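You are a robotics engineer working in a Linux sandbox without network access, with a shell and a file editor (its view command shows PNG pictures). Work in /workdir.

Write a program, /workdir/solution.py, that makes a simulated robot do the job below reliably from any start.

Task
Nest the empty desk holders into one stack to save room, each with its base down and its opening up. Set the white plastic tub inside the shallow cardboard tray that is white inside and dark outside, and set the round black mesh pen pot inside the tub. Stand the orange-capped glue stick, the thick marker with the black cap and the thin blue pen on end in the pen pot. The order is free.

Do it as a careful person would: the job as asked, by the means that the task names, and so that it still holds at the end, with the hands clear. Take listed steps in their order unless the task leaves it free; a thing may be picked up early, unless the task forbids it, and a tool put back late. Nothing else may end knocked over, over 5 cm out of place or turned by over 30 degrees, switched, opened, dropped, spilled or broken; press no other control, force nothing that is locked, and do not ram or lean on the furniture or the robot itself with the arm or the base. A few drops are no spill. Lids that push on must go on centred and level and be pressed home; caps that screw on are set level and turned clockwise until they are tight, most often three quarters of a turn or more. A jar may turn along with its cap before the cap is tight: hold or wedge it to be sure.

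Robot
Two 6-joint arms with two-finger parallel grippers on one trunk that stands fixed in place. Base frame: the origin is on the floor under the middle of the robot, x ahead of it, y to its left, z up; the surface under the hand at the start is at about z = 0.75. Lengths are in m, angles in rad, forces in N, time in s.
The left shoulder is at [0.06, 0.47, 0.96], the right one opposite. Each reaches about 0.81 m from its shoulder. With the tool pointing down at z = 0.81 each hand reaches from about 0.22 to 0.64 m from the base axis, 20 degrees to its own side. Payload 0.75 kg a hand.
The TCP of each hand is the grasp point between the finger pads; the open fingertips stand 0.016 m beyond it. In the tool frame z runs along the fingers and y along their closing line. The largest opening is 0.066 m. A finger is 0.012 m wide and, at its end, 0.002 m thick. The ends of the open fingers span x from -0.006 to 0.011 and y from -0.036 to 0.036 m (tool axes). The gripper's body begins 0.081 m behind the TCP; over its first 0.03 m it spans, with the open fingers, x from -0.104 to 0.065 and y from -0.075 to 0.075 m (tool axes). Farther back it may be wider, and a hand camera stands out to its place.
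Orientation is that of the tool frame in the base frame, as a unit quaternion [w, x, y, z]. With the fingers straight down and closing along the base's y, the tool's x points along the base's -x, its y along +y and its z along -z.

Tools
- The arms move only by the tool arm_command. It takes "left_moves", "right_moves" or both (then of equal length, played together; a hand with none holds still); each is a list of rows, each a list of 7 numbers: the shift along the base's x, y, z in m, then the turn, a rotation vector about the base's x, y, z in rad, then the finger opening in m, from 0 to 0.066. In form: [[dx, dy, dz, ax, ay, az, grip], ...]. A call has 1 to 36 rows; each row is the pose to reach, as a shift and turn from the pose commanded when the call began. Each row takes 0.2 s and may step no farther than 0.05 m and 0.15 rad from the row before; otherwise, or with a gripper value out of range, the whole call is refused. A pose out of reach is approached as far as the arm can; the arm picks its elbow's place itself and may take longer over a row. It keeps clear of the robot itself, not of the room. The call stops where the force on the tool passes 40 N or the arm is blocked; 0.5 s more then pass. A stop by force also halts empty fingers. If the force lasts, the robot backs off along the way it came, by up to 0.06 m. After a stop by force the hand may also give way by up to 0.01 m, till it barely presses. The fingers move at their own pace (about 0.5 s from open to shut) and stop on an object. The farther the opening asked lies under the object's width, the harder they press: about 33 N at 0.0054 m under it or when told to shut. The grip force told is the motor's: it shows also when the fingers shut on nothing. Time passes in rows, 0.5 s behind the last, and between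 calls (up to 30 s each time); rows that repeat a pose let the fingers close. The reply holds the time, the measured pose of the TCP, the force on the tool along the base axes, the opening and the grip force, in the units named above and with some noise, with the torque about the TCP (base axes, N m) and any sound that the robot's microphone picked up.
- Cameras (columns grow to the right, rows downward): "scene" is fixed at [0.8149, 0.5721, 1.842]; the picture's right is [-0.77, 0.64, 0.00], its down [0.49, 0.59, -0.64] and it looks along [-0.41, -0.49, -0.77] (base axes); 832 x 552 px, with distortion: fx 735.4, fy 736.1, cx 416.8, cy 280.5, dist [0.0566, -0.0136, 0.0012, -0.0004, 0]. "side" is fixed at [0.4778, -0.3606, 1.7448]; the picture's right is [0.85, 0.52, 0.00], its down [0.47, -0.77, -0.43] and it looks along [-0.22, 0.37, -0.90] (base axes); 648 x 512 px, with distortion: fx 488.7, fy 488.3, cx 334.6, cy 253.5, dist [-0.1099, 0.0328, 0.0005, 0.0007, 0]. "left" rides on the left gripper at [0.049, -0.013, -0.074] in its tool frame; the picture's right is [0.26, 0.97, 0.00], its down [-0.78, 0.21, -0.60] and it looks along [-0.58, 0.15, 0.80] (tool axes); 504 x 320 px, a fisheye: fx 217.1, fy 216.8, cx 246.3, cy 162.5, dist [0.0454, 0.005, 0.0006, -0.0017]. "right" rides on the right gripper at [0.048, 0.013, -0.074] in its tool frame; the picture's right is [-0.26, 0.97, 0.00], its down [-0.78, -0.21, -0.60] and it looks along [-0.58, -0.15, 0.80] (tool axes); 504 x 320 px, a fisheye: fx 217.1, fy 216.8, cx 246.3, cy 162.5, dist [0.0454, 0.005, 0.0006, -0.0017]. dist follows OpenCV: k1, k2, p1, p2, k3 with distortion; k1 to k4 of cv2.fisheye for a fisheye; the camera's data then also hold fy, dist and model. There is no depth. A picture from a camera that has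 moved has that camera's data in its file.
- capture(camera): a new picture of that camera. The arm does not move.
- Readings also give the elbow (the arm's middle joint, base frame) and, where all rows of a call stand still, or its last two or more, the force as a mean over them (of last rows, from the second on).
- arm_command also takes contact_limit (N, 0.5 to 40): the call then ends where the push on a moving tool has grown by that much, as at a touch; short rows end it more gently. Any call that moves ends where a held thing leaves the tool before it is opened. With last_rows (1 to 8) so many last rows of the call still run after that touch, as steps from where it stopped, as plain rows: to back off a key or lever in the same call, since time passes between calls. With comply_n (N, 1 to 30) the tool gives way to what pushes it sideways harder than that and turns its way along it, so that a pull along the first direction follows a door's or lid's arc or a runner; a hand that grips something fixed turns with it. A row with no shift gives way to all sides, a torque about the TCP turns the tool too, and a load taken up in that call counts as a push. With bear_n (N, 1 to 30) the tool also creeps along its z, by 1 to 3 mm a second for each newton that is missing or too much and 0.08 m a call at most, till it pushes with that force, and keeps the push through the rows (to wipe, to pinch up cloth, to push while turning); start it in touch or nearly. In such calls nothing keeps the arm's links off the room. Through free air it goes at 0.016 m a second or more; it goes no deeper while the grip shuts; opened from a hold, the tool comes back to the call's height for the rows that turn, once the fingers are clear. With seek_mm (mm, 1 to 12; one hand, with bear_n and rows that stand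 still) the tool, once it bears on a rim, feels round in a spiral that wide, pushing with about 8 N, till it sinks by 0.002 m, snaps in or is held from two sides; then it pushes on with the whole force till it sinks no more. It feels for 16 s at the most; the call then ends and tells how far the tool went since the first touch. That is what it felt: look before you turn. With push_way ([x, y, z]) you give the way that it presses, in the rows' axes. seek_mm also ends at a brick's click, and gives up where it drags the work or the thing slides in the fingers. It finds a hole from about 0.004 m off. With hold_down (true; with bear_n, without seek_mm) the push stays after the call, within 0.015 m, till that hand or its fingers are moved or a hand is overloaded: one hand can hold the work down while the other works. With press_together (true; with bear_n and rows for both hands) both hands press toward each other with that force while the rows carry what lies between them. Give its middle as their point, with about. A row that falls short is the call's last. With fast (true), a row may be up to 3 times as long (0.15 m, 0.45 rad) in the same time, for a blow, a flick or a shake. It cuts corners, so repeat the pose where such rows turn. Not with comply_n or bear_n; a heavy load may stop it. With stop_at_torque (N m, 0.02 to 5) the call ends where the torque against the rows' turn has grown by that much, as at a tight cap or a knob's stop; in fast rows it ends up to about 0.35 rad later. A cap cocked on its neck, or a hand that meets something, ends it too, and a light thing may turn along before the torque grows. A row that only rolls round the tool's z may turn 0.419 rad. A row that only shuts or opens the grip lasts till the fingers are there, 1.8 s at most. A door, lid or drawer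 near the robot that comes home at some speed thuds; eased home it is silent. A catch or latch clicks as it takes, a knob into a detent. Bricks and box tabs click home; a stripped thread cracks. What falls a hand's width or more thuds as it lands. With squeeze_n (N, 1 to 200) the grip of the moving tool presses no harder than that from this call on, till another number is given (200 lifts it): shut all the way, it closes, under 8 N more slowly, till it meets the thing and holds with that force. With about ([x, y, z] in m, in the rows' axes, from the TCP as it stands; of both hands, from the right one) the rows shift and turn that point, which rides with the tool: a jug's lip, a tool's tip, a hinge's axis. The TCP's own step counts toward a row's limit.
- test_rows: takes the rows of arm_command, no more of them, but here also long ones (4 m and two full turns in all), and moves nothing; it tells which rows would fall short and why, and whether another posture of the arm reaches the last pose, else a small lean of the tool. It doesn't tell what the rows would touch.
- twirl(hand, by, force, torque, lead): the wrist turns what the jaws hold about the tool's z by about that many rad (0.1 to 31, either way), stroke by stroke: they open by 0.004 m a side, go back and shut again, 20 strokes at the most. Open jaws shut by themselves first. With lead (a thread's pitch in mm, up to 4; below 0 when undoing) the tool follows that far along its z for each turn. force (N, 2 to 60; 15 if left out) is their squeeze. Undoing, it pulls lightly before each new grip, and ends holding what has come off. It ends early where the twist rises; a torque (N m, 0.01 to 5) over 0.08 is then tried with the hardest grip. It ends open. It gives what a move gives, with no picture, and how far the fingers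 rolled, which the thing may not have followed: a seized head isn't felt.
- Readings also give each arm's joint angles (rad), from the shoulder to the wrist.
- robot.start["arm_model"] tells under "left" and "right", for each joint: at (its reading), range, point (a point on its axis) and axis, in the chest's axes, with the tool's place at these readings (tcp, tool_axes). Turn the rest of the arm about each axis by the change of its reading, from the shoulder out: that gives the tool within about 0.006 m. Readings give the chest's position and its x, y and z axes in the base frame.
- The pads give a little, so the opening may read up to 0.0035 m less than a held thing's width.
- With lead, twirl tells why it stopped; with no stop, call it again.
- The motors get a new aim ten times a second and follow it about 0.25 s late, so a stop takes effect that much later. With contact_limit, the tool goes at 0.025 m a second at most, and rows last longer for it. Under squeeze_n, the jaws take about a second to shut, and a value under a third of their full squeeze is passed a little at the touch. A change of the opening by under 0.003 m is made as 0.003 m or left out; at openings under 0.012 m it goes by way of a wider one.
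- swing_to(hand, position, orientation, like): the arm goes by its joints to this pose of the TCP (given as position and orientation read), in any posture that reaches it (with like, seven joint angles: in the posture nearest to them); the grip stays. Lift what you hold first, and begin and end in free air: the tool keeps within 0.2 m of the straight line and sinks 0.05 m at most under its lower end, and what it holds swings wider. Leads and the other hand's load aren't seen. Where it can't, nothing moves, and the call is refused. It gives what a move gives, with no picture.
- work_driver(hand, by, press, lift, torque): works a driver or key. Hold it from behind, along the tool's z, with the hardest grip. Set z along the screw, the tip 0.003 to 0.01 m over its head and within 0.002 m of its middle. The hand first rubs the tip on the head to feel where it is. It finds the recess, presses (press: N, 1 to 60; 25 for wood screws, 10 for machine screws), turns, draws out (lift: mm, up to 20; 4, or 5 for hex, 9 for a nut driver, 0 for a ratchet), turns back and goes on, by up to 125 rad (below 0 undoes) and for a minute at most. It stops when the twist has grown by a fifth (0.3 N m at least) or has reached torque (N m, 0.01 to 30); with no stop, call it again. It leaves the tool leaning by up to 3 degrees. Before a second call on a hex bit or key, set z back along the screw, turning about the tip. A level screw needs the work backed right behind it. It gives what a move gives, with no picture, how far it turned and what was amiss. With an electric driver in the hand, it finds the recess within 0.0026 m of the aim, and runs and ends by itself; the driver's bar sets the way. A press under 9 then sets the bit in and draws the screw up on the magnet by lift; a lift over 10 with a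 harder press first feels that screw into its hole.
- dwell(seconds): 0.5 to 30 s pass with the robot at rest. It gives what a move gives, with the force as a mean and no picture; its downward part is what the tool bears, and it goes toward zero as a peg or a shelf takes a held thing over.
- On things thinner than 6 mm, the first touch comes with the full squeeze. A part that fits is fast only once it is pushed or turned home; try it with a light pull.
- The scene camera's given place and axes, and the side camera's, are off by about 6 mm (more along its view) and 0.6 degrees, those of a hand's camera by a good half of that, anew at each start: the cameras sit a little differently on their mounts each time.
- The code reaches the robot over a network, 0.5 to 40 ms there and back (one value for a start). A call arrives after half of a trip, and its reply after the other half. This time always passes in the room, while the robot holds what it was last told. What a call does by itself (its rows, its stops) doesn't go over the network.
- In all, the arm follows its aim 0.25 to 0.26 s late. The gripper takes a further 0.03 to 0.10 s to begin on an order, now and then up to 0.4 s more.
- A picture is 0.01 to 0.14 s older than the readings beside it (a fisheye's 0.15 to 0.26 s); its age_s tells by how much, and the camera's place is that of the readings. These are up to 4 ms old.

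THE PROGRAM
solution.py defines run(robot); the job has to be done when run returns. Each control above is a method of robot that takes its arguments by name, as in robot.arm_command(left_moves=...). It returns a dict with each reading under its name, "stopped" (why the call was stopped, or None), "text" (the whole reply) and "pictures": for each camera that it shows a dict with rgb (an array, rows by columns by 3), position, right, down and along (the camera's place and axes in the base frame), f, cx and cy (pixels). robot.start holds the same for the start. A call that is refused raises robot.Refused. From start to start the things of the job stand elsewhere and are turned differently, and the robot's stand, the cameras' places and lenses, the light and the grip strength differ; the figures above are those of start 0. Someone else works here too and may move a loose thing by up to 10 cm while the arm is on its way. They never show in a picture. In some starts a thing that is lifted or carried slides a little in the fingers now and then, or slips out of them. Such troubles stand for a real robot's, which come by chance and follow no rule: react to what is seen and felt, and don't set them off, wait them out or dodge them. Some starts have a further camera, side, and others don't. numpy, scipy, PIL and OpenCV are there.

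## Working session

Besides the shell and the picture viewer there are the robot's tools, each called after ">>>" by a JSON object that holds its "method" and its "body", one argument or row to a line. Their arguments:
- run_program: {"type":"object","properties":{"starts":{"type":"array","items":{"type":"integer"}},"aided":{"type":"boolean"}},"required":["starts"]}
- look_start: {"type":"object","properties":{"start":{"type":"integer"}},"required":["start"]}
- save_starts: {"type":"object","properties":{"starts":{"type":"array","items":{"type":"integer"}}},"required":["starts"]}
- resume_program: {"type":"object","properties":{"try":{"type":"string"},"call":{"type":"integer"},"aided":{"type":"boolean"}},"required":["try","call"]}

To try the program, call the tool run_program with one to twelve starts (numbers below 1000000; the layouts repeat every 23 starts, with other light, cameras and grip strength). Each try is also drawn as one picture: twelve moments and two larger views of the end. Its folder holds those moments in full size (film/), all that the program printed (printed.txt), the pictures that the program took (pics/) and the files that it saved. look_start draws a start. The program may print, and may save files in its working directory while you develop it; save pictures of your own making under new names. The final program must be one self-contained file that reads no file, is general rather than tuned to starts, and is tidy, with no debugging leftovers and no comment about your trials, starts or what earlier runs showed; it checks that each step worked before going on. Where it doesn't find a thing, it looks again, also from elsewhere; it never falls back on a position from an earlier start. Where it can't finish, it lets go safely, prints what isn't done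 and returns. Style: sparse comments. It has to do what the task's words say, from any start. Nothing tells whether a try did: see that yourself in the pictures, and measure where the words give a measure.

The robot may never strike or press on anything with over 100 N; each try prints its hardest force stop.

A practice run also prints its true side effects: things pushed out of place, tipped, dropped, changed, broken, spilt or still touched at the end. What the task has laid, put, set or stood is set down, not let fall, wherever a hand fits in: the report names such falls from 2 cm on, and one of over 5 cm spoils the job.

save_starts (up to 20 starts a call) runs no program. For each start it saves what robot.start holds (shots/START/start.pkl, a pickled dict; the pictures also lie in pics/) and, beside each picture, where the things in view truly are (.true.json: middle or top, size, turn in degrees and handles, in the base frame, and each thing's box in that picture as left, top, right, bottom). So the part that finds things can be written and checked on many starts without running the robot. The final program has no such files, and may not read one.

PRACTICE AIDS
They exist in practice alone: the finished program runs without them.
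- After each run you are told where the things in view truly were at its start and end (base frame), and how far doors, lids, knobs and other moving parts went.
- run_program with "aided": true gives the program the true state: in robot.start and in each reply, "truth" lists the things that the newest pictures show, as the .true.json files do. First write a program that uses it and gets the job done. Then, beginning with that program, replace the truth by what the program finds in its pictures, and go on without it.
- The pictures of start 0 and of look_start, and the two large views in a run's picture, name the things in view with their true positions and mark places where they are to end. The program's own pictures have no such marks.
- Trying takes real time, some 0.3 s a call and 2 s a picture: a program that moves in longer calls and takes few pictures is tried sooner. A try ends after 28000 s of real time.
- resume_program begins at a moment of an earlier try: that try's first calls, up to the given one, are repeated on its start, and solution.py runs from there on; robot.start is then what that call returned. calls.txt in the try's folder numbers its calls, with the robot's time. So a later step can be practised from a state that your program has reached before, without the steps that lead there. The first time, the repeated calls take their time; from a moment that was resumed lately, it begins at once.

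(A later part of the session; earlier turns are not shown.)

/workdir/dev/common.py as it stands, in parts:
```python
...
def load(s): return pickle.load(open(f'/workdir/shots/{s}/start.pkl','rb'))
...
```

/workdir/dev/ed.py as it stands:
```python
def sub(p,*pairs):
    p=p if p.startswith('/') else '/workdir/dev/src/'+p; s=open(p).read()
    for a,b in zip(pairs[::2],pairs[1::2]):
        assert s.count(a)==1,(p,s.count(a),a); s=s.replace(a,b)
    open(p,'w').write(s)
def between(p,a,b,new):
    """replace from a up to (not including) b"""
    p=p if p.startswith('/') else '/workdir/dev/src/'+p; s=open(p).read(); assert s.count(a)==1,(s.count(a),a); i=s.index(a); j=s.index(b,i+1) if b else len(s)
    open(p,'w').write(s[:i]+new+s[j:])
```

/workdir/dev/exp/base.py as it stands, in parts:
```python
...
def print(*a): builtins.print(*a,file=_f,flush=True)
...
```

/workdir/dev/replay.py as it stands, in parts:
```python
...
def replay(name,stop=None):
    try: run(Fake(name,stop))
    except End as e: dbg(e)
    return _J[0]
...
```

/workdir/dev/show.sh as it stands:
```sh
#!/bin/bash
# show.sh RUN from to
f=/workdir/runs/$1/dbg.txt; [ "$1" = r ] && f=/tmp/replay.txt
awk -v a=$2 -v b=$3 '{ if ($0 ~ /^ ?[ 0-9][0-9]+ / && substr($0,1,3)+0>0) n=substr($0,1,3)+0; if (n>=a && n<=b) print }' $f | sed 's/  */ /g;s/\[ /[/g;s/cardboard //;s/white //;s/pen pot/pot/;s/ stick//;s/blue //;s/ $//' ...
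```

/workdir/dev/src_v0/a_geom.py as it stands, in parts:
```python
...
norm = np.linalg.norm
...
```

```bash
cd /workdir/dev
cat > events.py <<'E'
import pickle,sys,numpy as np
NAMES=['cardboard tray','white tub','pen pot','glue stick','marker pen','pen']
mm=lambda v:(np.array(v)*1e3).round().astype(int)
for run in sys.argv[1:]:
    L=pickle.load(open(f'/workdir/runs/{run}/log.pkl','rb')); last={}; print(run)
    for k,(n,kw,r) in enumerate(L):
        for t in r.get('truth') or []:
            if 'centre' not in t: continue
            c=np.array(t['centre']); p=last.get(t['name']); a=min(('left','right'),key=lambda a:np.linalg.norm(r[a+'_position']-c))
            held=r[a+'_gripper_force']>8 and r[a+'_grip_width']>.001 and np.linalg.norm(r[a+'_position']-c)<.11
            if p and np.linalg.norm(c-p[1])>.008 and not held and not p[3]: print(f"  {t['name']} {p[0]}->{k} {n[:3]} t{r['t']} {mm(p[1])} moved {mm(c-p[1])} yaw {p[2]}->{t.get('yaw')} tilt {t.get('tilt')}  tcp-was {mm(r[a+'_position']-p[1])}")
            last[t['name']]=(k,c,t.get('yaw'),held)
        if r.get('stopped') and n=='arm_command' and 'as much as was asked' not in r['stopped']: print('  ',k,r['stopped'][:140])
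E
python3 events.py 010_start7{0,1,2,3}
```

```text
010_start70
  paper scrap 6->6 arm t12.0 [ 346 -560  752] moved [ -1 -39   1] yaw 172.0->-178.0 tilt 19  tcp-was [ 39 242 332]
  paper scrap 6->6 arm t12.0 [ 345 -599  753] moved [-24  -4  -1] yaw -178.0->153.0 tilt 2  tcp-was [ 40 281 331]
  paper scrap 6->7 cap t12.0 [ 321 -603  752] moved [25 43  0] yaw 153.0->172.0 tilt 13  tcp-was [ 64 285 332]
  paper scrap 7->7 cap t12.0 [ 346 -560  752] moved [ -1 -39   1] yaw 172.0->-178.0 tilt 19  tcp-was [ 39 242 332]
  paper scrap 7->7 cap t12.0 [ 345 -599  753] moved [-24  -4  -1] yaw -178.0->153.0 tilt 2  tcp-was [ 40 281 331]
  paper scrap 7->12 arm t26.3 [ 321 -603  752] moved [25 43  0] yaw 153.0->172.0 tilt 13  tcp-was [-19  84 328]
  paper scrap 12->12 arm t26.3 [ 346 -560  752] moved [-25 -43   0] yaw 172.0->153.0 tilt 2  tcp-was [-43  41 328]
  paper scrap 12->12 arm t26.3 [ 321 -603  752] moved [24  4  1] yaw 153.0->-178.0 tilt 19  tcp-was [-19  84 328]
  paper scrap 12->12 arm t26.3 [ 345 -599  753] moved [ -7 -22  -2] yaw -178.0->-137.0 tilt 7  tcp-was [-42  80 327]
  paper scrap 12->13 arm t29.2 [ 338 -621  751] moved [ 8 61  1] yaw -137.0->172.0 tilt 13  tcp-was [-35 102 329]
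  paper scrap 13->13 arm t29.2 [ 346 -560  752] moved [-25 -43   0] yaw 172.0->153.0 tilt 2  tcp-was [-43  41 328]
  paper scrap 13->13 arm t29.2 [ 321 -603  752] moved [24  4  1] yaw 153.0->-178.0 tilt 19  tcp-was [-18  84 328]
  paper scrap 13->13 arm t29.2 [ 345 -599  753] moved [ -7 -22  -2] yaw -178.0->-137.0 tilt 7  tcp-was [-42  80 327]
  paper scrap 13->14 cap t29.2 [ 338 -621  751] moved [ 8 61  1] yaw -137.0->172.0 tilt 13  tcp-was [-35 102 329]
  paper scrap 14->14 cap t29.2 [ 346 -560  752] moved [-25 -43   0] yaw 172.0->153.0 tilt 2  tcp-was [-43  41 328]
  paper scrap 14->14 cap t29.2 [ 321 -603  752] moved [24  4  1] yaw 153.0->-178.0 tilt 19  tcp-was [-18  84 328]
  paper scrap 14->14 cap t29.2 [ 345 -599  753] moved [ -7 -22  -2] yaw -178.0->-137.0 tilt 7  tcp-was [-42  80 327]
  paper scrap 14->15 arm t31.1 [ 338 -621  751] moved [ 8 61  1] yaw -137.0->172.0 tilt 13  tcp-was [-35 102 329]
  paper scrap 15->15 arm t31.1 [ 346 -560  752] moved [-25 -43   0] yaw 172.0->153.0 tilt 2  tcp-was [-43  41 328]
  paper scrap 15->15 arm t31.1 [ 321 -603  752] moved [24  4  1] yaw 153.0->-178.0 tilt 19  tcp-was [-18  84 328]
  paper scrap 15->15 arm t31.1 [ 345 -599  753] moved [ -7 -22  -2] yaw -178.0->-137.0 tilt 7  tcp-was [-42  80 327]
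  paper scrap 15->16 cap t31.1 [ 338 -621  751] moved [ 8 61  1] yaw -137.0->172.0 tilt 13  tcp-was [-35 102 329]
  paper scrap 16->16 cap t31.1 [ 346 -560  752] moved [-25 -43   0] yaw 172.0->153.0 tilt 2  tcp-was [-43  41 328]
  paper scrap 16->16 cap t31.1 [ 321 -603  752] moved [24  4  1] yaw 153.0->-178.0 tilt 19  tcp-was [-18  84 328]
  paper scrap 16->16 cap t31.1 [ 345 -599  753] moved [ -7 -22  -2] yaw -178.0->-137.0 tilt 7  tcp-was [-42  80 327]
  paper scrap 16->17 arm t32.6 [ 338 -621  751] moved [ 8 61  1] yaw -137.0->172.0 tilt 13  tcp-was [-35 102 329]
  paper scrap 17->17 arm t32.6 [ 346 -560  752] moved [-25 -43   0] yaw 172.0->153.0 tilt 2  tcp-was [-43  41 328]
  paper scrap 17->17 arm t32.6 [ 321 -603  752] moved [24  4  1] yaw 153.0->-178.0 tilt 19  tcp-was [-18  84 328]
  paper scrap 17->18 cap t32.6 [ 345 -599  753] moved [ 1 39 -1] yaw -178.0->172.0 tilt 13  tcp-was [-42  80 327]
  paper scrap 18->18 cap t32.6 [ 346 -560  752] moved [-25 -43   0] yaw 172.0->153.0 tilt 2  tcp-was [-43  41 328]
  paper scrap 18->18 cap t32.6 [ 321 -603  752] moved [24  4  1] yaw 153.0->-178.0 tilt 19  tcp-was [-18  84 328]
  paper scrap 18->19 arm t36.4 [ 345 -599  753] moved [ 1 39 -1] yaw -178.0->172.0 tilt 13  tcp-was [-42  80 327]
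  paper scrap 19->19 arm t36.4 [ 346 -560  752] moved [-25 -43   0] yaw 172.0->153.0 tilt 2  tcp-was [-43  41 328]
  paper scrap 19->19 arm t36.4 [ 321 -603  752] moved [24  4  1] yaw 153.0->-178.0 tilt 19  tcp-was [-18  84 328]
  paper scrap 19->19 arm t36.4 [ 345 -599  753] moved [ -7 -22  -2] yaw -178.0->-137.0 tilt 7  tcp-was [-42  80 327]
  paper scrap 19->20 cap t36.4 [ 338 -621  751] moved [ 8 61  1] yaw -137.0->172.0 tilt 13  tcp-was [-35 102 329]
  paper scrap 20->20 cap t36.4 [ 346 -560  752] moved [-25 -43   0] yaw 172.0->153.0 tilt 2  tcp-was [-43  41 328]
  paper scrap 20->20 cap t36.4 [ 321 -603  752] moved [24  4  1] yaw 153.0->-178.0 tilt 19  tcp-was [-18  84 328]
  paper scrap 20->20 cap t36.4 [ 345 -599  753] moved [ -7 -22  -2] yaw -178.0->-137.0 tilt 7  tcp-was [-42  80 327]
  paper scrap 20->21 arm t40.5 [ 338 -621  751] moved [ 8 61  1] yaw -137.0->172.0 tilt 13  tcp-was [-35 102 329]
  paper scrap 21->21 arm t40.5 [ 346 -560  752] moved [-25 -43   0] yaw 172.0->153.0 tilt 2  tcp-was [-43  41 328]
  paper scrap 21->21 arm t40.5 [ 321 -603  752] moved [24  4  1] yaw 153.0->-178.0 tilt 19  tcp-was [-18  84 328]
  paper scrap 21->21 arm t40.5 [ 345 -599  753] moved [ -7 -22  -2] yaw -178.0->-137.0 tilt 7  tcp-was [-42  80 327]
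  paper scrap 21->22 cap t40.5 [ 338 -621  751] moved [ 8 61  1] yaw -137.0->172.0 tilt 13  tcp-was [-35 102 329]
  paper scrap 22->22 cap t40.5 [ 346 -560  752] moved [-25 -43   0] yaw 172.0->153.0 tilt 2  tcp-was [-43  41 328]
  paper scrap 22->22 cap t40.5 [ 321 -603  752] moved [24  4  1] yaw 153.0->-178.0 tilt 19  tcp-was [-18  84 328]
  paper scrap 22->22 cap t40.5 [ 345 -599  753] moved [ -7 -22  -2] yaw -178.0->-137.0 tilt 7  tcp-was [-42  80 327]
  paper scrap 22->23 arm t44.9 [ 338 -621  751] moved [ 8 61  1] yaw -137.0->172.0 tilt 13  tcp-was [-35 102 329]
  paper scrap 23->23 arm t44.9 [ 346 -560  752] moved [-25 -43   0] yaw 172.0->153.0 tilt 2  tcp-was [-43  41 328]
  paper scrap 23->23 arm t44.9 [ 321 -603  752] moved [24  4  1] yaw 153.0->-178.0 tilt 19  tcp-was [-18  84 328]
  paper scrap 23->23 arm t44.9 [ 345 -599  753] moved [ -7 -22  -2] yaw -178.0->-137.0 tilt 7  tcp-was [-42  80 327]
  paper scrap 23->24 cap t44.9 [ 338 -621  751] moved [ 8 61  1] yaw -137.0->172.0 tilt 13  tcp-was [-35 102 329]
  paper scrap 24->24 cap t44.9 [ 346 -560  752] moved [-25 -43   0] yaw 172.0->153.0 tilt 2  tcp-was [-43  41 328]
  paper scrap 24->24 cap t44.9 [ 321 -603  752] moved [24  4  1] yaw 153.0->-178.0 tilt 19  tcp-was [-18  84 328]
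  paper scrap 24->24 cap t44.9 [ 345 -599  753] moved [ -7 -22  -2] yaw -178.0->-137.0 tilt 7  tcp-was [-42  80 327]
  paper scrap 24->25 arm t50.2 [ 338 -621  751] moved [ 8 61  1] yaw -137.0->172.0 tilt 13  tcp-was [-35 102 329]
  paper scrap 25->25 arm t50.2 [ 346 -560  752] moved [-25 -43   0] yaw 172.0->153.0 tilt 2  tcp-was [-43  41 328]
  paper scrap 25->25 arm t50.2 [ 321 -603  752] moved [24  4  1] yaw 153.0->-178.0 tilt 19  tcp-was [-18  84 328]
  paper scrap 25->25 arm t50.2 [ 345 -599  753] moved [ -7 -22  -2] yaw -178.0->-137.0 tilt 7  tcp-was [-42  80 327]
  paper scrap 25->26 cap t50.2 [ 338 -621  751] moved [ 8 61  1] yaw -137.0->172.0 tilt 13  tcp-was [-35 102 329]
  paper scrap 26->26 cap t50.2 [ 346 -560  752] moved [-25 -43   0] yaw 172.0->153.0 tilt 2  tcp-was [-43  41 328]
  paper scrap 26->26 cap t50.2 [ 321 -603  752] moved [24  4  1] yaw 153.0->-178.0 tilt 19  tcp-was [-18  84 328]
  paper scrap 26->26 cap t50.2 [ 345 -599  753] moved [ -7 -22  -2] yaw -178.0->-137.0 tilt 7  tcp-was [-42  80 327]
  paper scrap 26->27 arm t58.0 [ 338 -621  751] moved [ 8 61  1] yaw -137.0->172.0 tilt 13  tcp-was [-35 102 329]
  paper scrap 27->27 arm t58.0 [ 346 -560  752] moved [-25 -43   0] yaw 172.0->153.0 tilt 2  tcp-was [-43  41 328]
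  paper scrap 27->28 arm t60.7 [ 321 -603  752] moved [25 43  0] yaw 153.0->172.0 tilt 13  tcp-was [-18  84 328]
  paper scrap 28->28 arm t60.7 [ 346 -560  752] moved [-25 -43   0] yaw 172.0->153.0 tilt 2  tcp-was [-43  41 328]
  paper scrap 28->29 cap t60.7 [ 321 -603  752] moved [25 43  0] yaw 153.0->172.0 tilt 13  tcp-was [-18  84 328]
  paper scrap 29->29 cap t60.7 [ 346 -560  752] moved [-25 -43   0] yaw 172.0->153.0 tilt 2  tcp-was [-43  41 328]
  paper scrap 29->30 arm t65.3 [ 321 -603  752] moved [25 43  0] yaw 153.0->172.0 tilt 13  tcp-was [-18  84 328]
  paper scrap 30->30 arm t65.3 [ 346 -560  752] moved [-25 -43   0] yaw 172.0->153.0 tilt 2  tcp-was [-43  41 328]
  paper scrap 30->31 cap t65.3 [ 321 -603  752] moved [25 43  0] yaw 153.0->172.0 tilt 13  tcp-was [-18  84 328]
  paper scrap 31->31 cap t65.3 [ 346 -560  752] moved [-25 -43   0] yaw 172.0->153.0 tilt 2  tcp-was [-43  41 328]
  paper scrap 31->32 arm t68.4 [ 321 -603  752] moved [25 43  0] yaw 153.0->172.0 tilt 13  tcp-was [-18  84 328]
  paper scrap 32->32 arm t68.4 [ 346 -560  752] moved [-25 -43   0] yaw 172.0->153.0 tilt 2  tcp-was [-43  41 328]
  paper scrap 32->32 arm t68.4 [ 321 -603  752] moved [24  4  1] yaw 153.0->-178.0 tilt 19  tcp-was [-18  84 328]
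  paper scrap 32->32 arm t68.4 [ 345 -599  753] moved [ -7 -22  -2] yaw -178.0->-137.0 tilt 7  tcp-was [-42  80 327]
  paper scrap 32->33 arm t93.7 [ 338 -621  751] moved [ 8 61  1] yaw -137.0->172.0 tilt 13  tcp-was [-30 128 143]
  paper scrap 33->33 arm t93.7 [ 346 -560  752] moved [-25 -43   0] yaw 172.0->153.0 tilt 2  tcp-was [-38  67 142]
  paper scrap 33->33 arm t93.7 [ 321 -603  752] moved [24  4  1] yaw 153.0->-178.0 tilt 19  tcp-was [-13 110 142]
  paper scrap 33->33 arm t93.7 [ 345 -599  753] moved [ -7 -22  -2] yaw -178.0->-137.0 tilt 7  tcp-was [-37 106 141]
  paper scrap 33->34 cap t93.7 [ 338 -621  751] moved [ 8 61  1] yaw -137.0->172.0 tilt 13  tcp-was [-30 128 143]
  paper scrap 34->34 cap t93.7 [ 346 -560  752] moved [-25 -43   0] yaw 172.0->153.0 tilt 2  tcp-was [-38  67 142]
  paper scrap 34->34 cap t93.7 [ 321 -603  752] moved [24  4  1] yaw 153.0->-178.0 tilt 19  tcp-was [-13 110 142]
  paper scrap 34->34 cap t93.7 [ 345 -599  753] moved [ -7 -22  -2] yaw -178.0->-137.0 tilt 7  tcp-was [-37 106 141]
  paper scrap 34->35 arm t95.2 [ 338 -621  751] moved [ 8 61  1] yaw -137.0->172.0 tilt 13  tcp-was [-32 133 124]
  paper scrap 35->35 arm t95.2 [ 346 -560  752] moved [-25 -43   0] yaw 172.0->153.0 tilt 2  tcp-was [-40  72 123]
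  paper scrap 35->35 arm t95.2 [ 321 -603  752] moved [24  4  1] yaw 153.0->-178.0 tilt 19  tcp-was [-15 115 123]
  paper scrap 35->35 arm t95.2 [ 345 -599  753] moved [ -7 -22  -2] yaw -178.0->-137.0 tilt 7  tcp-was [-39 111 122]
  paper scrap 35->36 arm t96.9 [ 338 -621  751] moved [ 8 61  1] yaw -137.0->172.0 tilt 13  tcp-was [-31 140 105]
  paper scrap 36->36 arm t96.9 [ 346 -560  752] moved [-25 -43   0] yaw 172.0->153.0 tilt 2  tcp-was [-39  79 104]
  paper scrap 36->36 arm t96.9 [ 321 -603  752] moved [24  4  1] yaw 153.0->-178.0 tilt 19  tcp-was [-14 122 104]
  paper scrap 36->36 arm t96.9 [ 345 -599  753] moved [ -7 -22  -2] yaw -178.0->-137.0 tilt 7  tcp-was [-38 118 103]
  paper scrap 36->37 arm t99.0 [ 338 -621  751] moved [ 8 61  1] yaw -137.0->172.0 tilt 13  tcp-was [-33 148  87]
  paper scrap 37->37 arm t99.0 [ 346 -560  752] moved [-25 -43   0] yaw 172.0->153.0 tilt 2  tcp-was [-41  87  86]
  paper scrap 37->37 arm t99.0 [ 321 -603  752] moved [24  4  1] yaw 153.0->-178.0 tilt 19  tcp-was [-16 130  86]
  paper scrap 37->37 arm t99.0 [ 345 -599  753] moved [ -7 -22  -2] yaw -178.0->-137.0 tilt 7  tcp-was [-40 126  85]
  paper scrap 37->38 cap t99.0 [ 338 -621  751] moved [ 8 61  1] yaw -137.0->172.0 tilt 13  tcp-was [-33 148  87]
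  paper scrap 38->38 cap t99.0 [ 346 -560  752] moved [-25 -43   0] yaw 172.0->153.0 tilt 2  tcp-was [-41  87  86]
  paper scrap 38->38 cap t99.0 [ 321 -603  752] moved [24  4  1] yaw 153.0->-178.0 tilt 19  tcp-was [-16 130  86]
  paper scrap 38->38 cap t99.0 [ 345 -599  753] moved [ -7 -22  -2] yaw -178.0->-137.0 tilt 7  tcp-was [-40 126  85]
  paper scrap 38->39 arm t100.8 [ 338 -621  751] moved [ 8 61  1] yaw -137.0->172.0 tilt 13  tcp-was [-34 148  85]
  paper scrap 39->39 arm t100.8 [ 346 -560  752] moved [-25 -43   0] yaw 172.0->153.0 tilt 2  tcp-was [-41  87  84]
  paper scrap 39->39 arm t100.8 [ 321 -603  752] moved [24  4  1] yaw 153.0->-178.0 tilt 19  tcp-was [-17 130  84]
  paper scrap 39->39 arm t100.8 [ 345 -599  753] moved [ -7 -22  -2] yaw -178.0->-137.0 tilt 7  tcp-was [-40 126  83]
  paper scrap 39->40 arm t102.3 [ 338 -621  751] moved [ 8 61  1] yaw -137.0->172.0 tilt 13  tcp-was [-34 149 125]
  paper scrap 40->40 arm t102.3 [ 346 -560  752] moved [-25 -43   0] yaw 172.0->153.0 tilt 2  tcp-was [-42  88 124]
  paper scrap 40->40 arm t102.3 [ 321 -603  752] moved [24  4  1] yaw 153.0->-178.0 tilt 19  tcp-was [-17 130 124]
  paper scrap 40->40 arm t102.3 [ 345 -599  753] moved [ -7 -22  -2] yaw -178.0->-137.0 tilt 7  tcp-was [-41 126 123]
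  paper scrap 40->41 arm t106.7 [ 338 -621  751] moved [ 8 61  1] yaw -137.0->172.0 tilt 13  tcp-was [-34 149 125]
  paper scrap 41->41 arm t106.7 [ 346 -560  752] moved [-25 -43   0] yaw 172.0->153.0 tilt 2  tcp-was [-42  88 124]
  paper scrap 41->41 arm t106.7 [ 321 -603  752] moved [24  4  1] yaw 153.0->-178.0 tilt 19  tcp-was [-17 130 124]
  paper scrap 41->41 arm t106.7 [ 345 -599  753] moved [ -7 -22  -2] yaw -178.0->-137.0 tilt 7  tcp-was [-41 126 123]
  paper scrap 41->42 arm t110.8 [ 338 -621  751] moved [ 8 61  1] yaw -137.0->172.0 tilt 13  tcp-was [ 19 422 166]
  paper scrap 46->46 arm t116.0 [ 346 -560  752] moved [ -1 -39   1] yaw 172.0->-178.0 tilt 19  tcp-was [  9 361 102]
  paper scrap 46->47 arm t119.3 [ 345 -599  753] moved [ 1 39 -1] yaw -178.0->172.0 tilt 13  tcp-was [  9 402  78]
  paper scrap 47->47 arm t119.3 [ 346 -560  752] moved [ -1 -39   1] yaw 172.0->-178.0 tilt 19  tcp-was [  8 363  79]
  paper scrap 47->47 arm t119.3 [ 345 -599  753] moved [-24  -4  -1] yaw -178.0->153.0 tilt 2  tcp-was [  9 402  78]
  paper scrap 47->48 cap t119.3 [ 321 -603  752] moved [25 43  0] yaw 153.0->172.0 tilt 13  tcp-was [ 33 406  79]
  paper scrap 48->48 cap t119.3 [ 346 -560  752] moved [ -1 -39   1] yaw 172.0->-178.0 tilt 19  tcp-was [  8 363  79]
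  paper scrap 48->48 cap t119.3 [ 345 -599  753] moved [-24  -4  -1] yaw -178.0->153.0 tilt 2  tcp-was [  9 402  78]
  paper scrap 48->49 cap t119.3 [ 321 -603  752] moved [25 43  0] yaw 153.0->172.0 tilt 13  tcp-was [ 33 406  79]
  paper scrap 49->49 cap t119.3 [ 346 -560  752] moved [ -1 -39   1] yaw 172.0->-178.0 tilt 19  tcp-was [  8 363  79]
  paper scrap 49->49 cap t119.3 [ 345 -599  753] moved [-24  -4  -1] yaw -178.0->153.0 tilt 2  tcp-was [  9 402  78]
  paper scrap 49->50 arm t121.5 [ 321 -603  752] moved [25 43  0] yaw 153.0->172.0 tilt 13  tcp-was [ 33 406  79]
  paper scrap 50->50 arm t121.5 [ 346 -560  752] moved [ -1 -39   1] yaw 172.0->-178.0 tilt 19  tcp-was [  8 363  79]
  paper scrap 50->50 arm t121.5 [ 345 -599  753] moved [-24  -4  -1] yaw -178.0->153.0 tilt 2  tcp-was [  9 402  78]
  paper scrap 50->51 arm t123.5 [ 321 -603  752] moved [25 43  0] yaw 153.0->172.0 tilt 13  tcp-was [ 30 380 142]
  paper scrap 51->51 arm t123.5 [ 346 -560  752] moved [ -1 -39   1] yaw 172.0->-178.0 tilt 19  tcp-was [  5 338 142]
  paper scrap 51->51 arm t123.5 [ 345 -599  753] moved [-24  -4  -1] yaw -178.0->153.0 tilt 2  tcp-was [  6 376 141]
  paper scrap 51->52 cap t123.5 [ 321 -603  752] moved [25 43  0] yaw 153.0->172.0 tilt 13  tcp-was [ 30 380 142]
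< truncated lines 133-1269 >
...-6  -1] yaw -174.0->157.0 tilt 2  tcp-was [ -5 355 246]
  paper scrap 69->70 cap t152.5 [ 373 -491  752] moved [23 45  0] yaw 157.0->176.0 tilt 13  tcp-was [ 19 361 247]
  paper scrap 70->70 cap t152.5 [ 396 -446  752] moved [  1 -39   1] yaw 176.0->-174.0 tilt 19  tcp-was [ -4 316 247]
  paper scrap 70->70 cap t152.5 [ 397 -485  753] moved [-24  -6  -1] yaw -174.0->157.0 tilt 2  tcp-was [ -5 355 246]
  paper scrap 70->71 arm t154.6 [ 373 -491  752] moved [23 45  0] yaw 157.0->176.0 tilt 13  tcp-was [ 19 361 247]
  paper scrap 71->71 arm t154.6 [ 396 -446  752] moved [  1 -39   1] yaw 176.0->-174.0 tilt 19  tcp-was [ -4 316 247]
  paper scrap 71->71 arm t154.6 [ 397 -485  753] moved [-24  -6  -1] yaw -174.0->157.0 tilt 2  tcp-was [ -5 355 246]
  paper scrap 71->72 arm t156.7 [ 373 -491  752] moved [23 45  0] yaw 157.0->176.0 tilt 13  tcp-was [ 19 361 247]
  paper scrap 72->72 arm t156.7 [ 396 -446  752] moved [  1 -39   1] yaw 176.0->-174.0 tilt 19  tcp-was [ -4 316 247]
  paper scrap 72->72 arm t156.7 [ 397 -485  753] moved [-24  -6  -1] yaw -174.0->157.0 tilt 2  tcp-was [ -5 355 246]
  paper scrap 72->73 cap t156.7 [ 373 -491  752] moved [23 45  0] yaw 157.0->176.0 tilt 13  tcp-was [ 19 361 247]
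  paper scrap 73->73 cap t156.7 [ 396 -446  752] moved [  1 -39   1] yaw 176.0->-174.0 tilt 19  tcp-was [ -4 316 247]
  paper scrap 73->73 cap t156.7 [ 397 -485  753] moved [-24  -6  -1] yaw -174.0->157.0 tilt 2  tcp-was [ -5 355 246]
  paper scrap 73->74 cap t156.7 [ 373 -491  752] moved [23 45  0] yaw 157.0->176.0 tilt 13  tcp-was [ 19 361 247]
  paper scrap 74->74 cap t156.7 [ 396 -446  752] moved [  1 -39   1] yaw 176.0->-174.0 tilt 19  tcp-was [ -4 316 247]
  paper scrap 74->74 cap t156.7 [ 397 -485  753] moved [-24  -6  -1] yaw -174.0->157.0 tilt 2  tcp-was [ -5 355 246]
  paper scrap 74->75 arm t162.1 [ 373 -491  752] moved [23 45  0] yaw 157.0->176.0 tilt 13  tcp-was [ 19 361 247]
  marker pen 98->99 arm t194.3 [586 169 759] moved [ 44 -25   0] yaw 163.0->163.0 tilt 0  tcp-was [-43  40  80]
  paper scrap 98->106 arm t207.2 [ 396 -446  752] moved [-23 -45   0] yaw 176.0->157.0 tilt 2  tcp-was [-93 -71 320]
  paper scrap 106->106 arm t207.2 [ 373 -491  752] moved [ 18 -16  -1] yaw 157.0->-133.0 tilt 7  tcp-was [-70 -26 320]
  paper scrap 106->106 arm t207.2 [ 391 -507  751] moved [ 6 22  2] yaw -133.0->-174.0 tilt 19  tcp-was [-88 -10 321]
  paper scrap 106->106 arm t207.2 [ 397 -485  753] moved [-1 39 -1] yaw -174.0->176.0 tilt 13  tcp-was [-94 -32 319]
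  paper scrap 106->107 cap t207.2 [ 396 -446  752] moved [-23 -45   0] yaw 176.0->157.0 tilt 2  tcp-was [-93 -71 320]
  paper scrap 107->107 cap t207.2 [ 373 -491  752] moved [ 18 -16  -1] yaw 157.0->-133.0 tilt 7  tcp-was [-70 -26 320]
  paper scrap 107->107 cap t207.2 [ 391 -507  751] moved [ 6 22  2] yaw -133.0->-174.0 tilt 19  tcp-was [-88 -10 321]
  paper scrap 107->107 cap t207.2 [ 397 -485  753] moved [-1 39 -1] yaw -174.0->176.0 tilt 13  tcp-was [-94 -32 319]
  paper scrap 107->108 arm t210.6 [ 396 -446  752] moved [-23 -45   0] yaw 176.0->157.0 tilt 2  tcp-was [-93 -71 320]
  paper scrap 108->108 arm t210.6 [ 373 -491  752] moved [ 18 -16  -1] yaw 157.0->-133.0 tilt 7  tcp-was [-70 -26 320]
  paper scrap 108->108 arm t210.6 [ 391 -507  751] moved [ 6 22  2] yaw -133.0->-174.0 tilt 19  tcp-was [-88 -10 321]
  paper scrap 108->108 arm t210.6 [ 397 -485  753] moved [-1 39 -1] yaw -174.0->176.0 tilt 13  tcp-was [-94 -32 319]
  paper scrap 108->109 cap t210.6 [ 396 -446  752] moved [-23 -45   0] yaw 176.0->157.0 tilt 2  tcp-was [-93 -71 320]
  paper scrap 109->109 cap t210.6 [ 373 -491  752] moved [ 18 -16  -1] yaw 157.0->-133.0 tilt 7  tcp-was [-70 -26 320]
  paper scrap 109->109 cap t210.6 [ 391 -507  751] moved [ 6 22  2] yaw -133.0->-174.0 tilt 19  tcp-was [-88 -10 321]
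  paper scrap 109->109 cap t210.6 [ 397 -485  753] moved [-1 39 -1] yaw -174.0->176.0 tilt 13  tcp-was [-94 -32 319]
  paper scrap 109->110 arm t216.5 [ 396 -446  752] moved [-23 -45   0] yaw 176.0->157.0 tilt 2  tcp-was [-93 -71 320]
  paper scrap 112->112 arm t221.7 [ 373 -491  752] moved [ 18 -16  -1] yaw 157.0->-133.0 tilt 7  tcp-was [-70 -26 320]
  paper scrap 112->112 arm t221.7 [ 391 -507  751] moved [ 6 22  2] yaw -133.0->-174.0 tilt 19  tcp-was [-88 -10 321]
  paper scrap 112->113 cap t221.7 [ 397 -485  753] moved [-24  -6  -1] yaw -174.0->157.0 tilt 2  tcp-was [-94 -32 319]
  paper scrap 113->113 cap t221.7 [ 373 -491  752] moved [ 18 -16  -1] yaw 157.0->-133.0 tilt 7  tcp-was [-70 -26 320]
  paper scrap 113->113 cap t221.7 [ 391 -507  751] moved [ 6 22  2] yaw -133.0->-174.0 tilt 19  tcp-was [-88 -10 321]
  paper scrap 113->121 arm t236.2 [ 397 -485  753] moved [-24  -6  -1] yaw -174.0->157.0 tilt 2  tcp-was [-96 -35 324]
  paper scrap 121->121 arm t236.2 [ 373 -491  752] moved [ 18 -16  -1] yaw 157.0->-133.0 tilt 7  tcp-was [-72 -29 325]
  paper scrap 121->121 arm t236.2 [ 391 -507  751] moved [ 6 22  2] yaw -133.0->-174.0 tilt 19  tcp-was [-90 -13 326]
  paper scrap 121->122 cap t236.2 [ 397 -485  753] moved [-24  -6  -1] yaw -174.0->157.0 tilt 2  tcp-was [-96 -35 324]
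  paper scrap 122->122 cap t236.2 [ 373 -491  752] moved [ 18 -16  -1] yaw 157.0->-133.0 tilt 7  tcp-was [-72 -29 325]
  paper scrap 122->122 cap t236.2 [ 391 -507  751] moved [ 6 22  2] yaw -133.0->-174.0 tilt 19  tcp-was [-90 -13 326]
  paper scrap 122->123 arm t239.5 [ 397 -485  753] moved [-24  -6  -1] yaw -174.0->157.0 tilt 2  tcp-was [-96 -36 324]
  paper scrap 125->125 arm t245.1 [ 373 -491  752] moved [ 18 -16  -1] yaw 157.0->-133.0 tilt 7  tcp-was [-72 -30 325]
  paper scrap 125->125 arm t245.1 [ 391 -507  751] moved [ 6 22  2] yaw -133.0->-174.0 tilt 19  tcp-was [-90 -14 326]
  paper scrap 125->125 arm t245.1 [ 397 -485  753] moved [-1 39 -1] yaw -174.0->176.0 tilt 13  tcp-was [-96 -36 324]
  paper scrap 125->126 cap t245.1 [ 396 -446  752] moved [-23 -45   0] yaw 176.0->157.0 tilt 2  tcp-was [-95 -75 325]
  paper scrap 126->126 cap t245.1 [ 373 -491  752] moved [ 18 -16  -1] yaw 157.0->-133.0 tilt 7  tcp-was [-72 -30 325]
  paper scrap 126->126 cap t245.1 [ 391 -507  751] moved [ 6 22  2] yaw -133.0->-174.0 tilt 19  tcp-was [-90 -14 326]
  paper scrap 126->126 cap t245.1 [ 397 -485  753] moved [-1 39 -1] yaw -174.0->176.0 tilt 13  tcp-was [-96 -36 324]
  paper scrap 126->127 arm t246.8 [ 396 -446  752] moved [-23 -45   0] yaw 176.0->157.0 tilt 2  tcp-was [-95 -75 325]
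  paper scrap 127->127 arm t246.8 [ 373 -491  752] moved [ 18 -16  -1] yaw 157.0->-133.0 tilt 7  tcp-was [-72 -30 325]
  paper scrap 127->127 arm t246.8 [ 391 -507  751] moved [ 6 22  2] yaw -133.0->-174.0 tilt 19  tcp-was [-90 -14 326]
  paper scrap 127->127 arm t246.8 [ 397 -485  753] moved [-1 39 -1] yaw -174.0->176.0 tilt 13  tcp-was [-96 -36 324]
  paper scrap 127->128 cap t246.8 [ 396 -446  752] moved [-23 -45   0] yaw 176.0->157.0 tilt 2  tcp-was [-95 -75 325]
  paper scrap 128->128 cap t246.8 [ 373 -491  752] moved [ 18 -16  -1] yaw 157.0->-133.0 tilt 7  tcp-was [-72 -30 325]
  paper scrap 128->128 cap t246.8 [ 391 -507  751] moved [ 6 22  2] yaw -133.0->-174.0 tilt 19  tcp-was [-90 -14 326]
  paper scrap 128->128 cap t246.8 [ 397 -485  753] moved [-1 39 -1] yaw -174.0->176.0 tilt 13  tcp-was [-96 -36 324]
  paper scrap 128->136 arm t261.0 [ 396 -446  752] moved [-23 -45   0] yaw 176.0->157.0 tilt 2  tcp-was [-95 -75 326]
  paper scrap 136->136 arm t261.0 [ 373 -491  752] moved [ 18 -16  -1] yaw 157.0->-133.0 tilt 7  tcp-was [-72 -30 326]
  paper scrap 136->136 arm t261.0 [ 391 -507  751] moved [ 6 22  2] yaw -133.0->-174.0 tilt 19  tcp-was [-90 -14 327]
  paper scrap 136->137 cap t261.0 [ 397 -485  753] moved [-24  -6  -1] yaw -174.0->157.0 tilt 2  tcp-was [-96 -36 325]
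  paper scrap 137->137 cap t261.0 [ 373 -491  752] moved [ 18 -16  -1] yaw 157.0->-133.0 tilt 7  tcp-was [-72 -30 326]
  paper scrap 137->137 cap t261.0 [ 391 -507  751] moved [ 6 22  2] yaw -133.0->-174.0 tilt 19  tcp-was [-90 -14 327]
  paper scrap 137->140 arm t269.9 [ 397 -485  753] moved [-24  -6  -1] yaw -174.0->157.0 tilt 2  tcp-was [-96 -36 325]
  paper scrap 140->140 arm t269.9 [ 373 -491  752] moved [ 18 -16  -1] yaw 157.0->-133.0 tilt 7  tcp-was [-72 -30 326]
  paper scrap 140->140 arm t269.9 [ 391 -507  751] moved [ 6 22  2] yaw -133.0->-174.0 tilt 19  tcp-was [-90 -14 327]
  paper scrap 140->140 arm t269.9 [ 397 -485  753] moved [-1 39 -1] yaw -174.0->176.0 tilt 13  tcp-was [-96 -36 325]
  paper scrap 140->141 cap t269.9 [ 396 -446  752] moved [-23 -45   0] yaw 176.0->157.0 tilt 2  tcp-was [-95 -75 326]
  paper scrap 141->141 cap t269.9 [ 373 -491  752] moved [ 18 -16  -1] yaw 157.0->-133.0 tilt 7  tcp-was [-72 -30 326]
  paper scrap 141->141 cap t269.9 [ 391 -507  751] moved [ 6 22  2] yaw -133.0->-174.0 tilt 19  tcp-was [-90 -14 327]
  paper scrap 141->141 cap t269.9 [ 397 -485  753] moved [-1 39 -1] yaw -174.0->176.0 tilt 13  tcp-was [-96 -36 325]
  paper scrap 141->142 arm t271.7 [ 396 -446  752] moved [-23 -45   0] yaw 176.0->157.0 tilt 2  tcp-was [-95 -75 326]
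  paper scrap 142->142 arm t271.7 [ 373 -491  752] moved [ 18 -16  -1] yaw 157.0->-133.0 tilt 7  tcp-was [-72 -30 326]
  paper scrap 142->142 arm t271.7 [ 391 -507  751] moved [ 6 22  2] yaw -133.0->-174.0 tilt 19  tcp-was [-90 -14 327]
  paper scrap 142->142 arm t271.7 [ 397 -485  753] moved [-1 39 -1] yaw -174.0->176.0 tilt 13  tcp-was [-96 -36 325]
  paper scrap 142->143 cap t271.7 [ 396 -446  752] moved [-23 -45   0] yaw 176.0->157.0 tilt 2  tcp-was [-95 -75 326]
  paper scrap 143->143 cap t271.7 [ 373 -491  752] moved [ 18 -16  -1] yaw 157.0->-133.0 tilt 7  tcp-was [-72 -30 326]
  paper scrap 143->143 cap t271.7 [ 391 -507  751] moved [ 6 22  2] yaw -133.0->-174.0 tilt 19  tcp-was [-90 -14 327]
  paper scrap 143->143 cap t271.7 [ 397 -485  753] moved [-1 39 -1] yaw -174.0->176.0 tilt 13  tcp-was [-96 -36 325]
  paper scrap 143->151 arm t286.1 [ 396 -446  752] moved [-23 -45   0] yaw 176.0->157.0 tilt 2  tcp-was [-94 -75 326]
  paper scrap 151->151 arm t286.1 [ 373 -491  752] moved [ 18 -16  -1] yaw 157.0->-133.0 tilt 7  tcp-was [-71 -30 326]
  paper scrap 151->151 arm t286.1 [ 391 -507  751] moved [ 6 22  2] yaw -133.0->-174.0 tilt 19  tcp-was [-89 -14 327]
  paper scrap 151->152 cap t286.1 [ 397 -485  753] moved [-24  -6  -1] yaw -174.0->157.0 tilt 2  tcp-was [-95 -36 325]
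  paper scrap 152->152 cap t286.1 [ 373 -491  752] moved [ 18 -16  -1] yaw 157.0->-133.0 tilt 7  tcp-was [-71 -30 326]
  paper scrap 152->152 cap t286.1 [ 391 -507  751] moved [ 6 22  2] yaw -133.0->-174.0 tilt 19  tcp-was [-89 -14 327]
  paper scrap 152->155 arm t295.1 [ 397 -485  753] moved [-24  -6  -1] yaw -174.0->157.0 tilt 2  tcp-was [-95 -36 325]
  paper scrap 155->155 arm t295.1 [ 373 -491  752] moved [ 18 -16  -1] yaw 157.0->-133.0 tilt 7  tcp-was [-71 -30 326]
  paper scrap 155->155 arm t295.1 [ 391 -507  751] moved [ 6 22  2] yaw -133.0->-174.0 tilt 19  tcp-was [-89 -14 327]
  paper scrap 155->155 arm t295.1 [ 397 -485  753] moved [-1 39 -1] yaw -174.0->176.0 tilt 13  tcp-was [-95 -36 325]
  paper scrap 155->156 cap t295.1 [ 396 -446  752] moved [-23 -45   0] yaw 176.0->157.0 tilt 2  tcp-was [-94 -75 326]
  paper scrap 156->156 cap t295.1 [ 373 -491  752] moved [ 18 -16  -1] yaw 157.0->-133.0 tilt 7  tcp-was [-71 -30 326]
  paper scrap 156->156 cap t295.1 [ 391 -507  751] moved [ 6 22  2] yaw -133.0->-174.0 tilt 19  tcp-was [-89 -14 327]
  paper scrap 156->156 cap t295.1 [ 397 -485  753] moved [-1 39 -1] yaw -174.0->176.0 tilt 13  tcp-was [-95 -36 325]
  paper scrap 156->157 arm t297.0 [ 396 -446  752] moved [-23 -45   0] yaw 176.0->157.0 tilt 2  tcp-was [-94 -75 326]
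  paper scrap 157->157 arm t297.0 [ 373 -491  752] moved [ 18 -16  -1] yaw 157.0->-133.0 tilt 7  tcp-was [-71 -30 326]
  paper scrap 157->157 arm t297.0 [ 391 -507  751] moved [ 6 22  2] yaw -133.0->-174.0 tilt 19  tcp-was [-89 -14 327]
  paper scrap 157->157 arm t297.0 [ 397 -485  753] moved [-1 39 -1] yaw -174.0->176.0 tilt 13  tcp-was [-95 -36 325]
  paper scrap 157->158 cap t297.0 [ 396 -446  752] moved [-23 -45   0] yaw 176.0->157.0 tilt 2  tcp-was [-94 -75 326]
  paper scrap 158->158 cap t297.0 [ 373 -491  752] moved [ 18 -16  -1] yaw 157.0->-133.0 tilt 7  tcp-was [-71 -30 326]
  paper scrap 158->158 cap t297.0 [ 391 -507  751] moved [ 6 22  2] yaw -133.0->-174.0 tilt 19  tcp-was [-89 -14 327]
  paper scrap 158->158 cap t297.0 [ 397 -485  753] moved [-1 39 -1] yaw -174.0->176.0 tilt 13  tcp-was [-95 -36 325]
  paper scrap 158->159 arm t305.4 [ 396 -446  752] moved [-23 -45   0] yaw 176.0->157.0 tilt 2  tcp-was [-94 -75 326]
  paper scrap 159->159 arm t305.4 [ 373 -491  752] moved [ 18 -16  -1] yaw 157.0->-133.0 tilt 7  tcp-was [-71 -30 326]
  paper scrap 159->160 cap t305.4 [ 391 -507  751] moved [-18  16   1] yaw -133.0->157.0 tilt 2  tcp-was [-89 -14 327]
  paper scrap 160->160 cap t305.4 [ 373 -491  752] moved [ 18 -16  -1] yaw 157.0->-133.0 tilt 7  tcp-was [-71 -30 326]
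  paper scrap 160->161 arm t307.0 [ 391 -507  751] moved [-18  16   1] yaw -133.0->157.0 tilt 2  tcp-was [-89 -14 327]
  paper scrap 161->161 arm t307.0 [ 373 -491  752] moved [ 18 -16  -1] yaw 157.0->-133.0 tilt 7  tcp-was [-71 -30 326]
  paper scrap 161->162 arm t308.8 [ 391 -507  751] moved [-18  16   1] yaw -133.0->157.0 tilt 2  tcp-was [-89 -14 327]
  paper scrap 162->162 arm t308.8 [ 373 -491  752] moved [ 18 -16  -1] yaw 157.0->-133.0 tilt 7  tcp-was [-71 -30 326]
  paper scrap 162->163 arm t311.9 [ 391 -507  751] moved [-18  16   1] yaw -133.0->157.0 tilt 2  tcp-was [-89 -14 327]
  paper scrap 163->163 arm t311.9 [ 373 -491  752] moved [ 18 -16  -1] yaw 157.0->-133.0 tilt 7  tcp-was [-71 -30 326]
  paper scrap 163->164 cap t311.9 [ 391 -507  751] moved [-18  16   1] yaw -133.0->157.0 tilt 2  tcp-was [-89 -14 327]
  paper scrap 164->164 cap t311.9 [ 373 -491  752] moved [ 18 -16  -1] yaw 157.0->-133.0 tilt 7  tcp-was [-71 -30 326]
  paper scrap 164->165 arm t313.5 [ 391 -507  751] moved [-18  16   1] yaw -133.0->157.0 tilt 2  tcp-was [-89 -14 327]
  paper scrap 165->165 arm t313.5 [ 373 -491  752] moved [ 18 -16  -1] yaw 157.0->-133.0 tilt 7  tcp-was [-71 -30 326]
  paper scrap 165->166 arm t315.1 [ 391 -507  751] moved [-18  16   1] yaw -133.0->157.0 tilt 2  tcp-was [-89 -14 327]
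  paper scrap 166->166 arm t315.1 [ 373 -491  752] moved [ 18 -16  -1] yaw 157.0->-133.0 tilt 7  tcp-was [-71 -30 326]
  pen 180->181 arm t349.7 [401  17 830] moved [ 14 -20 -11] yaw -26.0->-61.0 tilt 70  tcp-was [ 12  17 125]
  paper scrap 166->185 arm t360.6 [ 391 -507  751] moved [-18  16   1] yaw -133.0->157.0 tilt 2  tcp-was [-89 -15 330]
  paper scrap 185->185 arm t360.6 [ 373 -491  752] moved [ 18 -16  -1] yaw 157.0->-133.0 tilt 7  tcp-was [-71 -31 329]
  paper scrap 185->185 arm t360.6 [ 391 -507  751] moved [ 6 22  2] yaw -133.0->-174.0 tilt 19  tcp-was [-89 -15 330]
  paper scrap 185->185 arm t360.6 [ 397 -485  753] moved [-1 39 -1] yaw -174.0->176.0 tilt 13  tcp-was [-95 -37 328]
```

```bash
cd /workdir/dev; ./show.sh 010_start70 53 100 | grep -v "^ [0-9]* go . .*w6"; echo; ./show.sh 010_start72 32 60 | grep -v "^ [0-9]* go . .*w6"
```

```text
 53 track True tray @[409 -127 773] lean 0 sup 0.56/0.70 err [0 -3 0] tilt 0
 53 deliver
 tray @[410 -126 773] lean 0 sup 0.54/0.67 err [1 -2 0] tilt 0
 tub @[370 -121 805] lean 1 sup 1.20/1.41 err [0 -3 3] tilt 0
 53 fetch === pot
 53 best_grasp 2.7 [308 245 837] h158 t37 camhi
 54 go l [308 246 897] h158 t37 camhi e[-1 0 1] 0.3d w45.9
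 55 track True pot @[291 213 799] lean 1 sup 0.44/0.56 err [6 1 0] tilt 0
 55 best_grasp 2.8 [306 249 838] h158 t37 camhi
 56 slide l [306 249 878] h158 t37 camhi e[0 -1 1] 0.3d w45.9
 57 slide l [306 249 858] h158 t37 camhi e[-1 1 0] 0.1d w45.9
 58 slide l [306 249 838] h158 t37 camhi e[-1 2 -3] 0.4d w45.9
 59 track True pot @[291 213 799] lean 1 sup 0.51/0.60 err [6 1 0] tilt 0
 61 STOP stopped in row 5 (left hand): the held thing left the tool; the commanded pose is now the measured one
 61 TROUBLE slide the pot slipped out of the fingers
 63 slide l [302 251 929] h157 t38 camhi e[-1 -1 -6] 0.7d w30.0
 65 slide r [352 -244 953] h85 t19 camhi e[-3 -3 -9] 1.8d w49.6
 65 find pot
 66 go r [300 -520 1080] h0 t0 camlow e[-3 1 -1] 0.4d w49.6
 74 find pot @[293 219 799] lean 0 sup 3.28/4.00 err [5 -1 0] tilt 0
 74 fetch === pot
 74 best_grasp 3.1 [308 255 838] h158 t36 camhi
 75 go l [308 255 898] h158 t36 camhi e[-1 0 -2] 0.6d w45.9
 76 track True pot @[294 220 800] lean 0 sup 0.39/0.51 err [6 0 1] tilt 0
 76 best_grasp 2.8 [309 257 839] h158 t36 camhi
 77 slide l [309 257 879] h158 t36 camhi e[-2 2 -3] 0.7d w45.9
 78 slide l [309 257 859] h158 t36 camhi e[-2 1 -6] 0.7d w45.9
 79 slide l [309 257 839] h158 t36 camhi e[-3 1 -5] 0.7d w45.9
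 80 track True pot @[294 221 799] lean 0 sup 0.53/0.60 err [6 1 0] tilt 0
 82 slide l [306 258 873] h158 t36 camhi e[-3 3 -8] 1.3d w8.1
 84 go l [292 -117 962] h-90 t37 camhi e[1 0 7] 0.9d w8.1
 86 track True tub @[373 -120 805] lean 1 sup 0.85/0.92 err [3 -2 3] tilt 0
 86 inspect pot @[335 -118 927] lean 8 sup 0.44/0.81 err [7 -4 -10] tilt 8 hold [-23 -41 33] [0.51, 0.1, -0.86]
 87 go l [298 -114 972] h-102 t31 camhi e[3 -3 3] 0.7d w8.1
 89 track True tub @[373 -119 804] lean 1 sup 0.82/1.01 err [3 -1 2] tilt 0
 89 inspect pot @[338 -116 933] lean 1 sup 0.56/0.87 err [6 -3 -9] tilt 1 hold [-22 -41 32] [0.49, 0.1, -0.86]
 90 slide l [297 -115 960] h-102 t30 camhi e[1 -2 7] 0.6d w8.1
 91 slide l [297 -115 868] h-102 t30 camhi e[-2 2 -5] 1.6d w3.3 TOUCH
 91 DOUBT early touch
 92 slide l [297 -115 828] h-102 t30 camhi e[-4 3 35] 2.2d w3.3 TOUCH
 94 track True tub @[374 -120 804] lean 1 sup 0.66/0.68 err [4 -2 2] tilt 0
 94 inspect pot @[327 -121 828] lean 10 sup 0.86/0.96 err [1 -1 0] tilt 12 hold [-7 -38 32] [0.31, 0.07, -0.95]
 94 DOUBT not placed
 96 slide l [301 -112 934] h-104 t29 camhi e[0 1 -11] 1.2d w26.3
 98 track True tub @[373 -119 803] lean 1 sup 0.98/1.00 err [3 -1 1] tilt 0
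 98 DOUBT after
 98 deliver
 tray @[412 -126 773] lean 0 sup 0.23/0.24 err [3 -2 0] tilt 0
 tub @[373 -119 803] lean 1 sup 0.98/1.00 err [3 -1 1] tilt 0
 98 fetch === glue
 98 best_grasp 11.3 [508 134 842] h22 t36 camlow
 99 go l [508 134 902] h22 t36 camlow e[-1 1 3] 1.2d w56.2
100 track True glue @[510 137 799] lean 1 sup 0.85/0.89 err [8 0 1] tilt 0
100 best_grasp 10.6 [510 137 842] h22 t36 camlow

 32 survey
 tray @[446 6 773] lean 0 sup 5.44/5.67 err [-5 4 0] tilt 0
 tub @[353 -262 800] lean 0 sup 3.79/3.82 err [-4 6 0] tilt 0
 pot @[267 335 799] lean 1 sup 4.73/6.24 err [-5 1 0] tilt 0
 glue @[555 178 799] lean 1 sup 4.99/6.58 err [-4 5 1] tilt 0
 marker @[519 277 759] lean 90 sup 8.58/9.44 err [-5 3 0] tilt 0
 pen @[400 328 755] lean 90 sup 8.13/8.81 err [-4 3 0] tilt 0
 clutter [[213, 5, 832], [330, 152, 832], [297, 576, 840], [355, 576, 808], [405, 155, 816], [438, -85, 832], [426, 155, 816], [450, 183, 808], [466, -82, 832], [489, -82
 32 fetch === tub
 32 best_grasp 8.1 [347 -340 841] h86 t19 camhi
 33 go r [346 -359 898] h86 t19 camhi e[0 0 -1] 0.4d w46.0
 34 track False tub @[353 -262 800] lean 0 sup 0.07/0.41 err [-25 -41 0] tilt 0
 34 TROUBLE fetch the tub isn't where it was
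 36 slide r [344 -377 954] h86 t18 camhi e[-1 2 -1] 0.4d w46.0
 36 find tub
 45 find tub @[372 -218 800] lean 0 sup 2.49/3.05 err [-6 3 0] tilt 0
 45 fetch === tub
 45 best_grasp 6.3 [366 -295 840] h84 t19 camlow
 46 go r [364 -315 897] h84 t19 camlow e[-3 -1 1] 0.5d w46.0
 47 track True tub @[373 -217 800] lean 0 sup 0.27/0.41 err [-5 4 0] tilt 0
 47 best_grasp 6.3 [366 -295 840] h84 t19 camlow
 48 slide r [365 -308 878] h84 t19 camlow e[-1 1 -4] 0.4d w46.0
 49 slide r [365 -301 859] h84 t19 camlow e[-1 0 -6] 0.6d w46.0
 50 slide r [366 -295 840] h84 t19 camlow e[-2 -1 -5] 1.0d w46.0
 51 track True tub @[381 -218 800] lean 0 sup 0.29/0.33 err [3 3 0] tilt 0
 51 DOUBT at grasp
 53 slide r [364 -296 875] h86 t19 camhi e[-1 0 -7] 1.2d w4.0
 55 go r [394 -89 918] h90 t18 camhi e[1 0 4] 0.5d w4.0
 57 track True tray @[442 5 773] lean 0 sup 0.38/0.43 err [-9 3 0] tilt 0
 57 inspect tub @[401 -10 889] lean 1 sup 0.83/0.93 err [-5 5 -1] tilt 1 hold [-4 64 55] [0.02, 0.32, -0.95]
 58 slide r [397 -88 908] h91 t19 camhi e[1 -1 1] 0.4d w4.0
 59 slide r [397 -88 854] h91 t19 camhi e[0 -1 -1] 0.4d w4.0
 60 slide r [397 -88 814] h91 t19 camhi e[0 0 20] 0.4d w4.0 TOUCH
```

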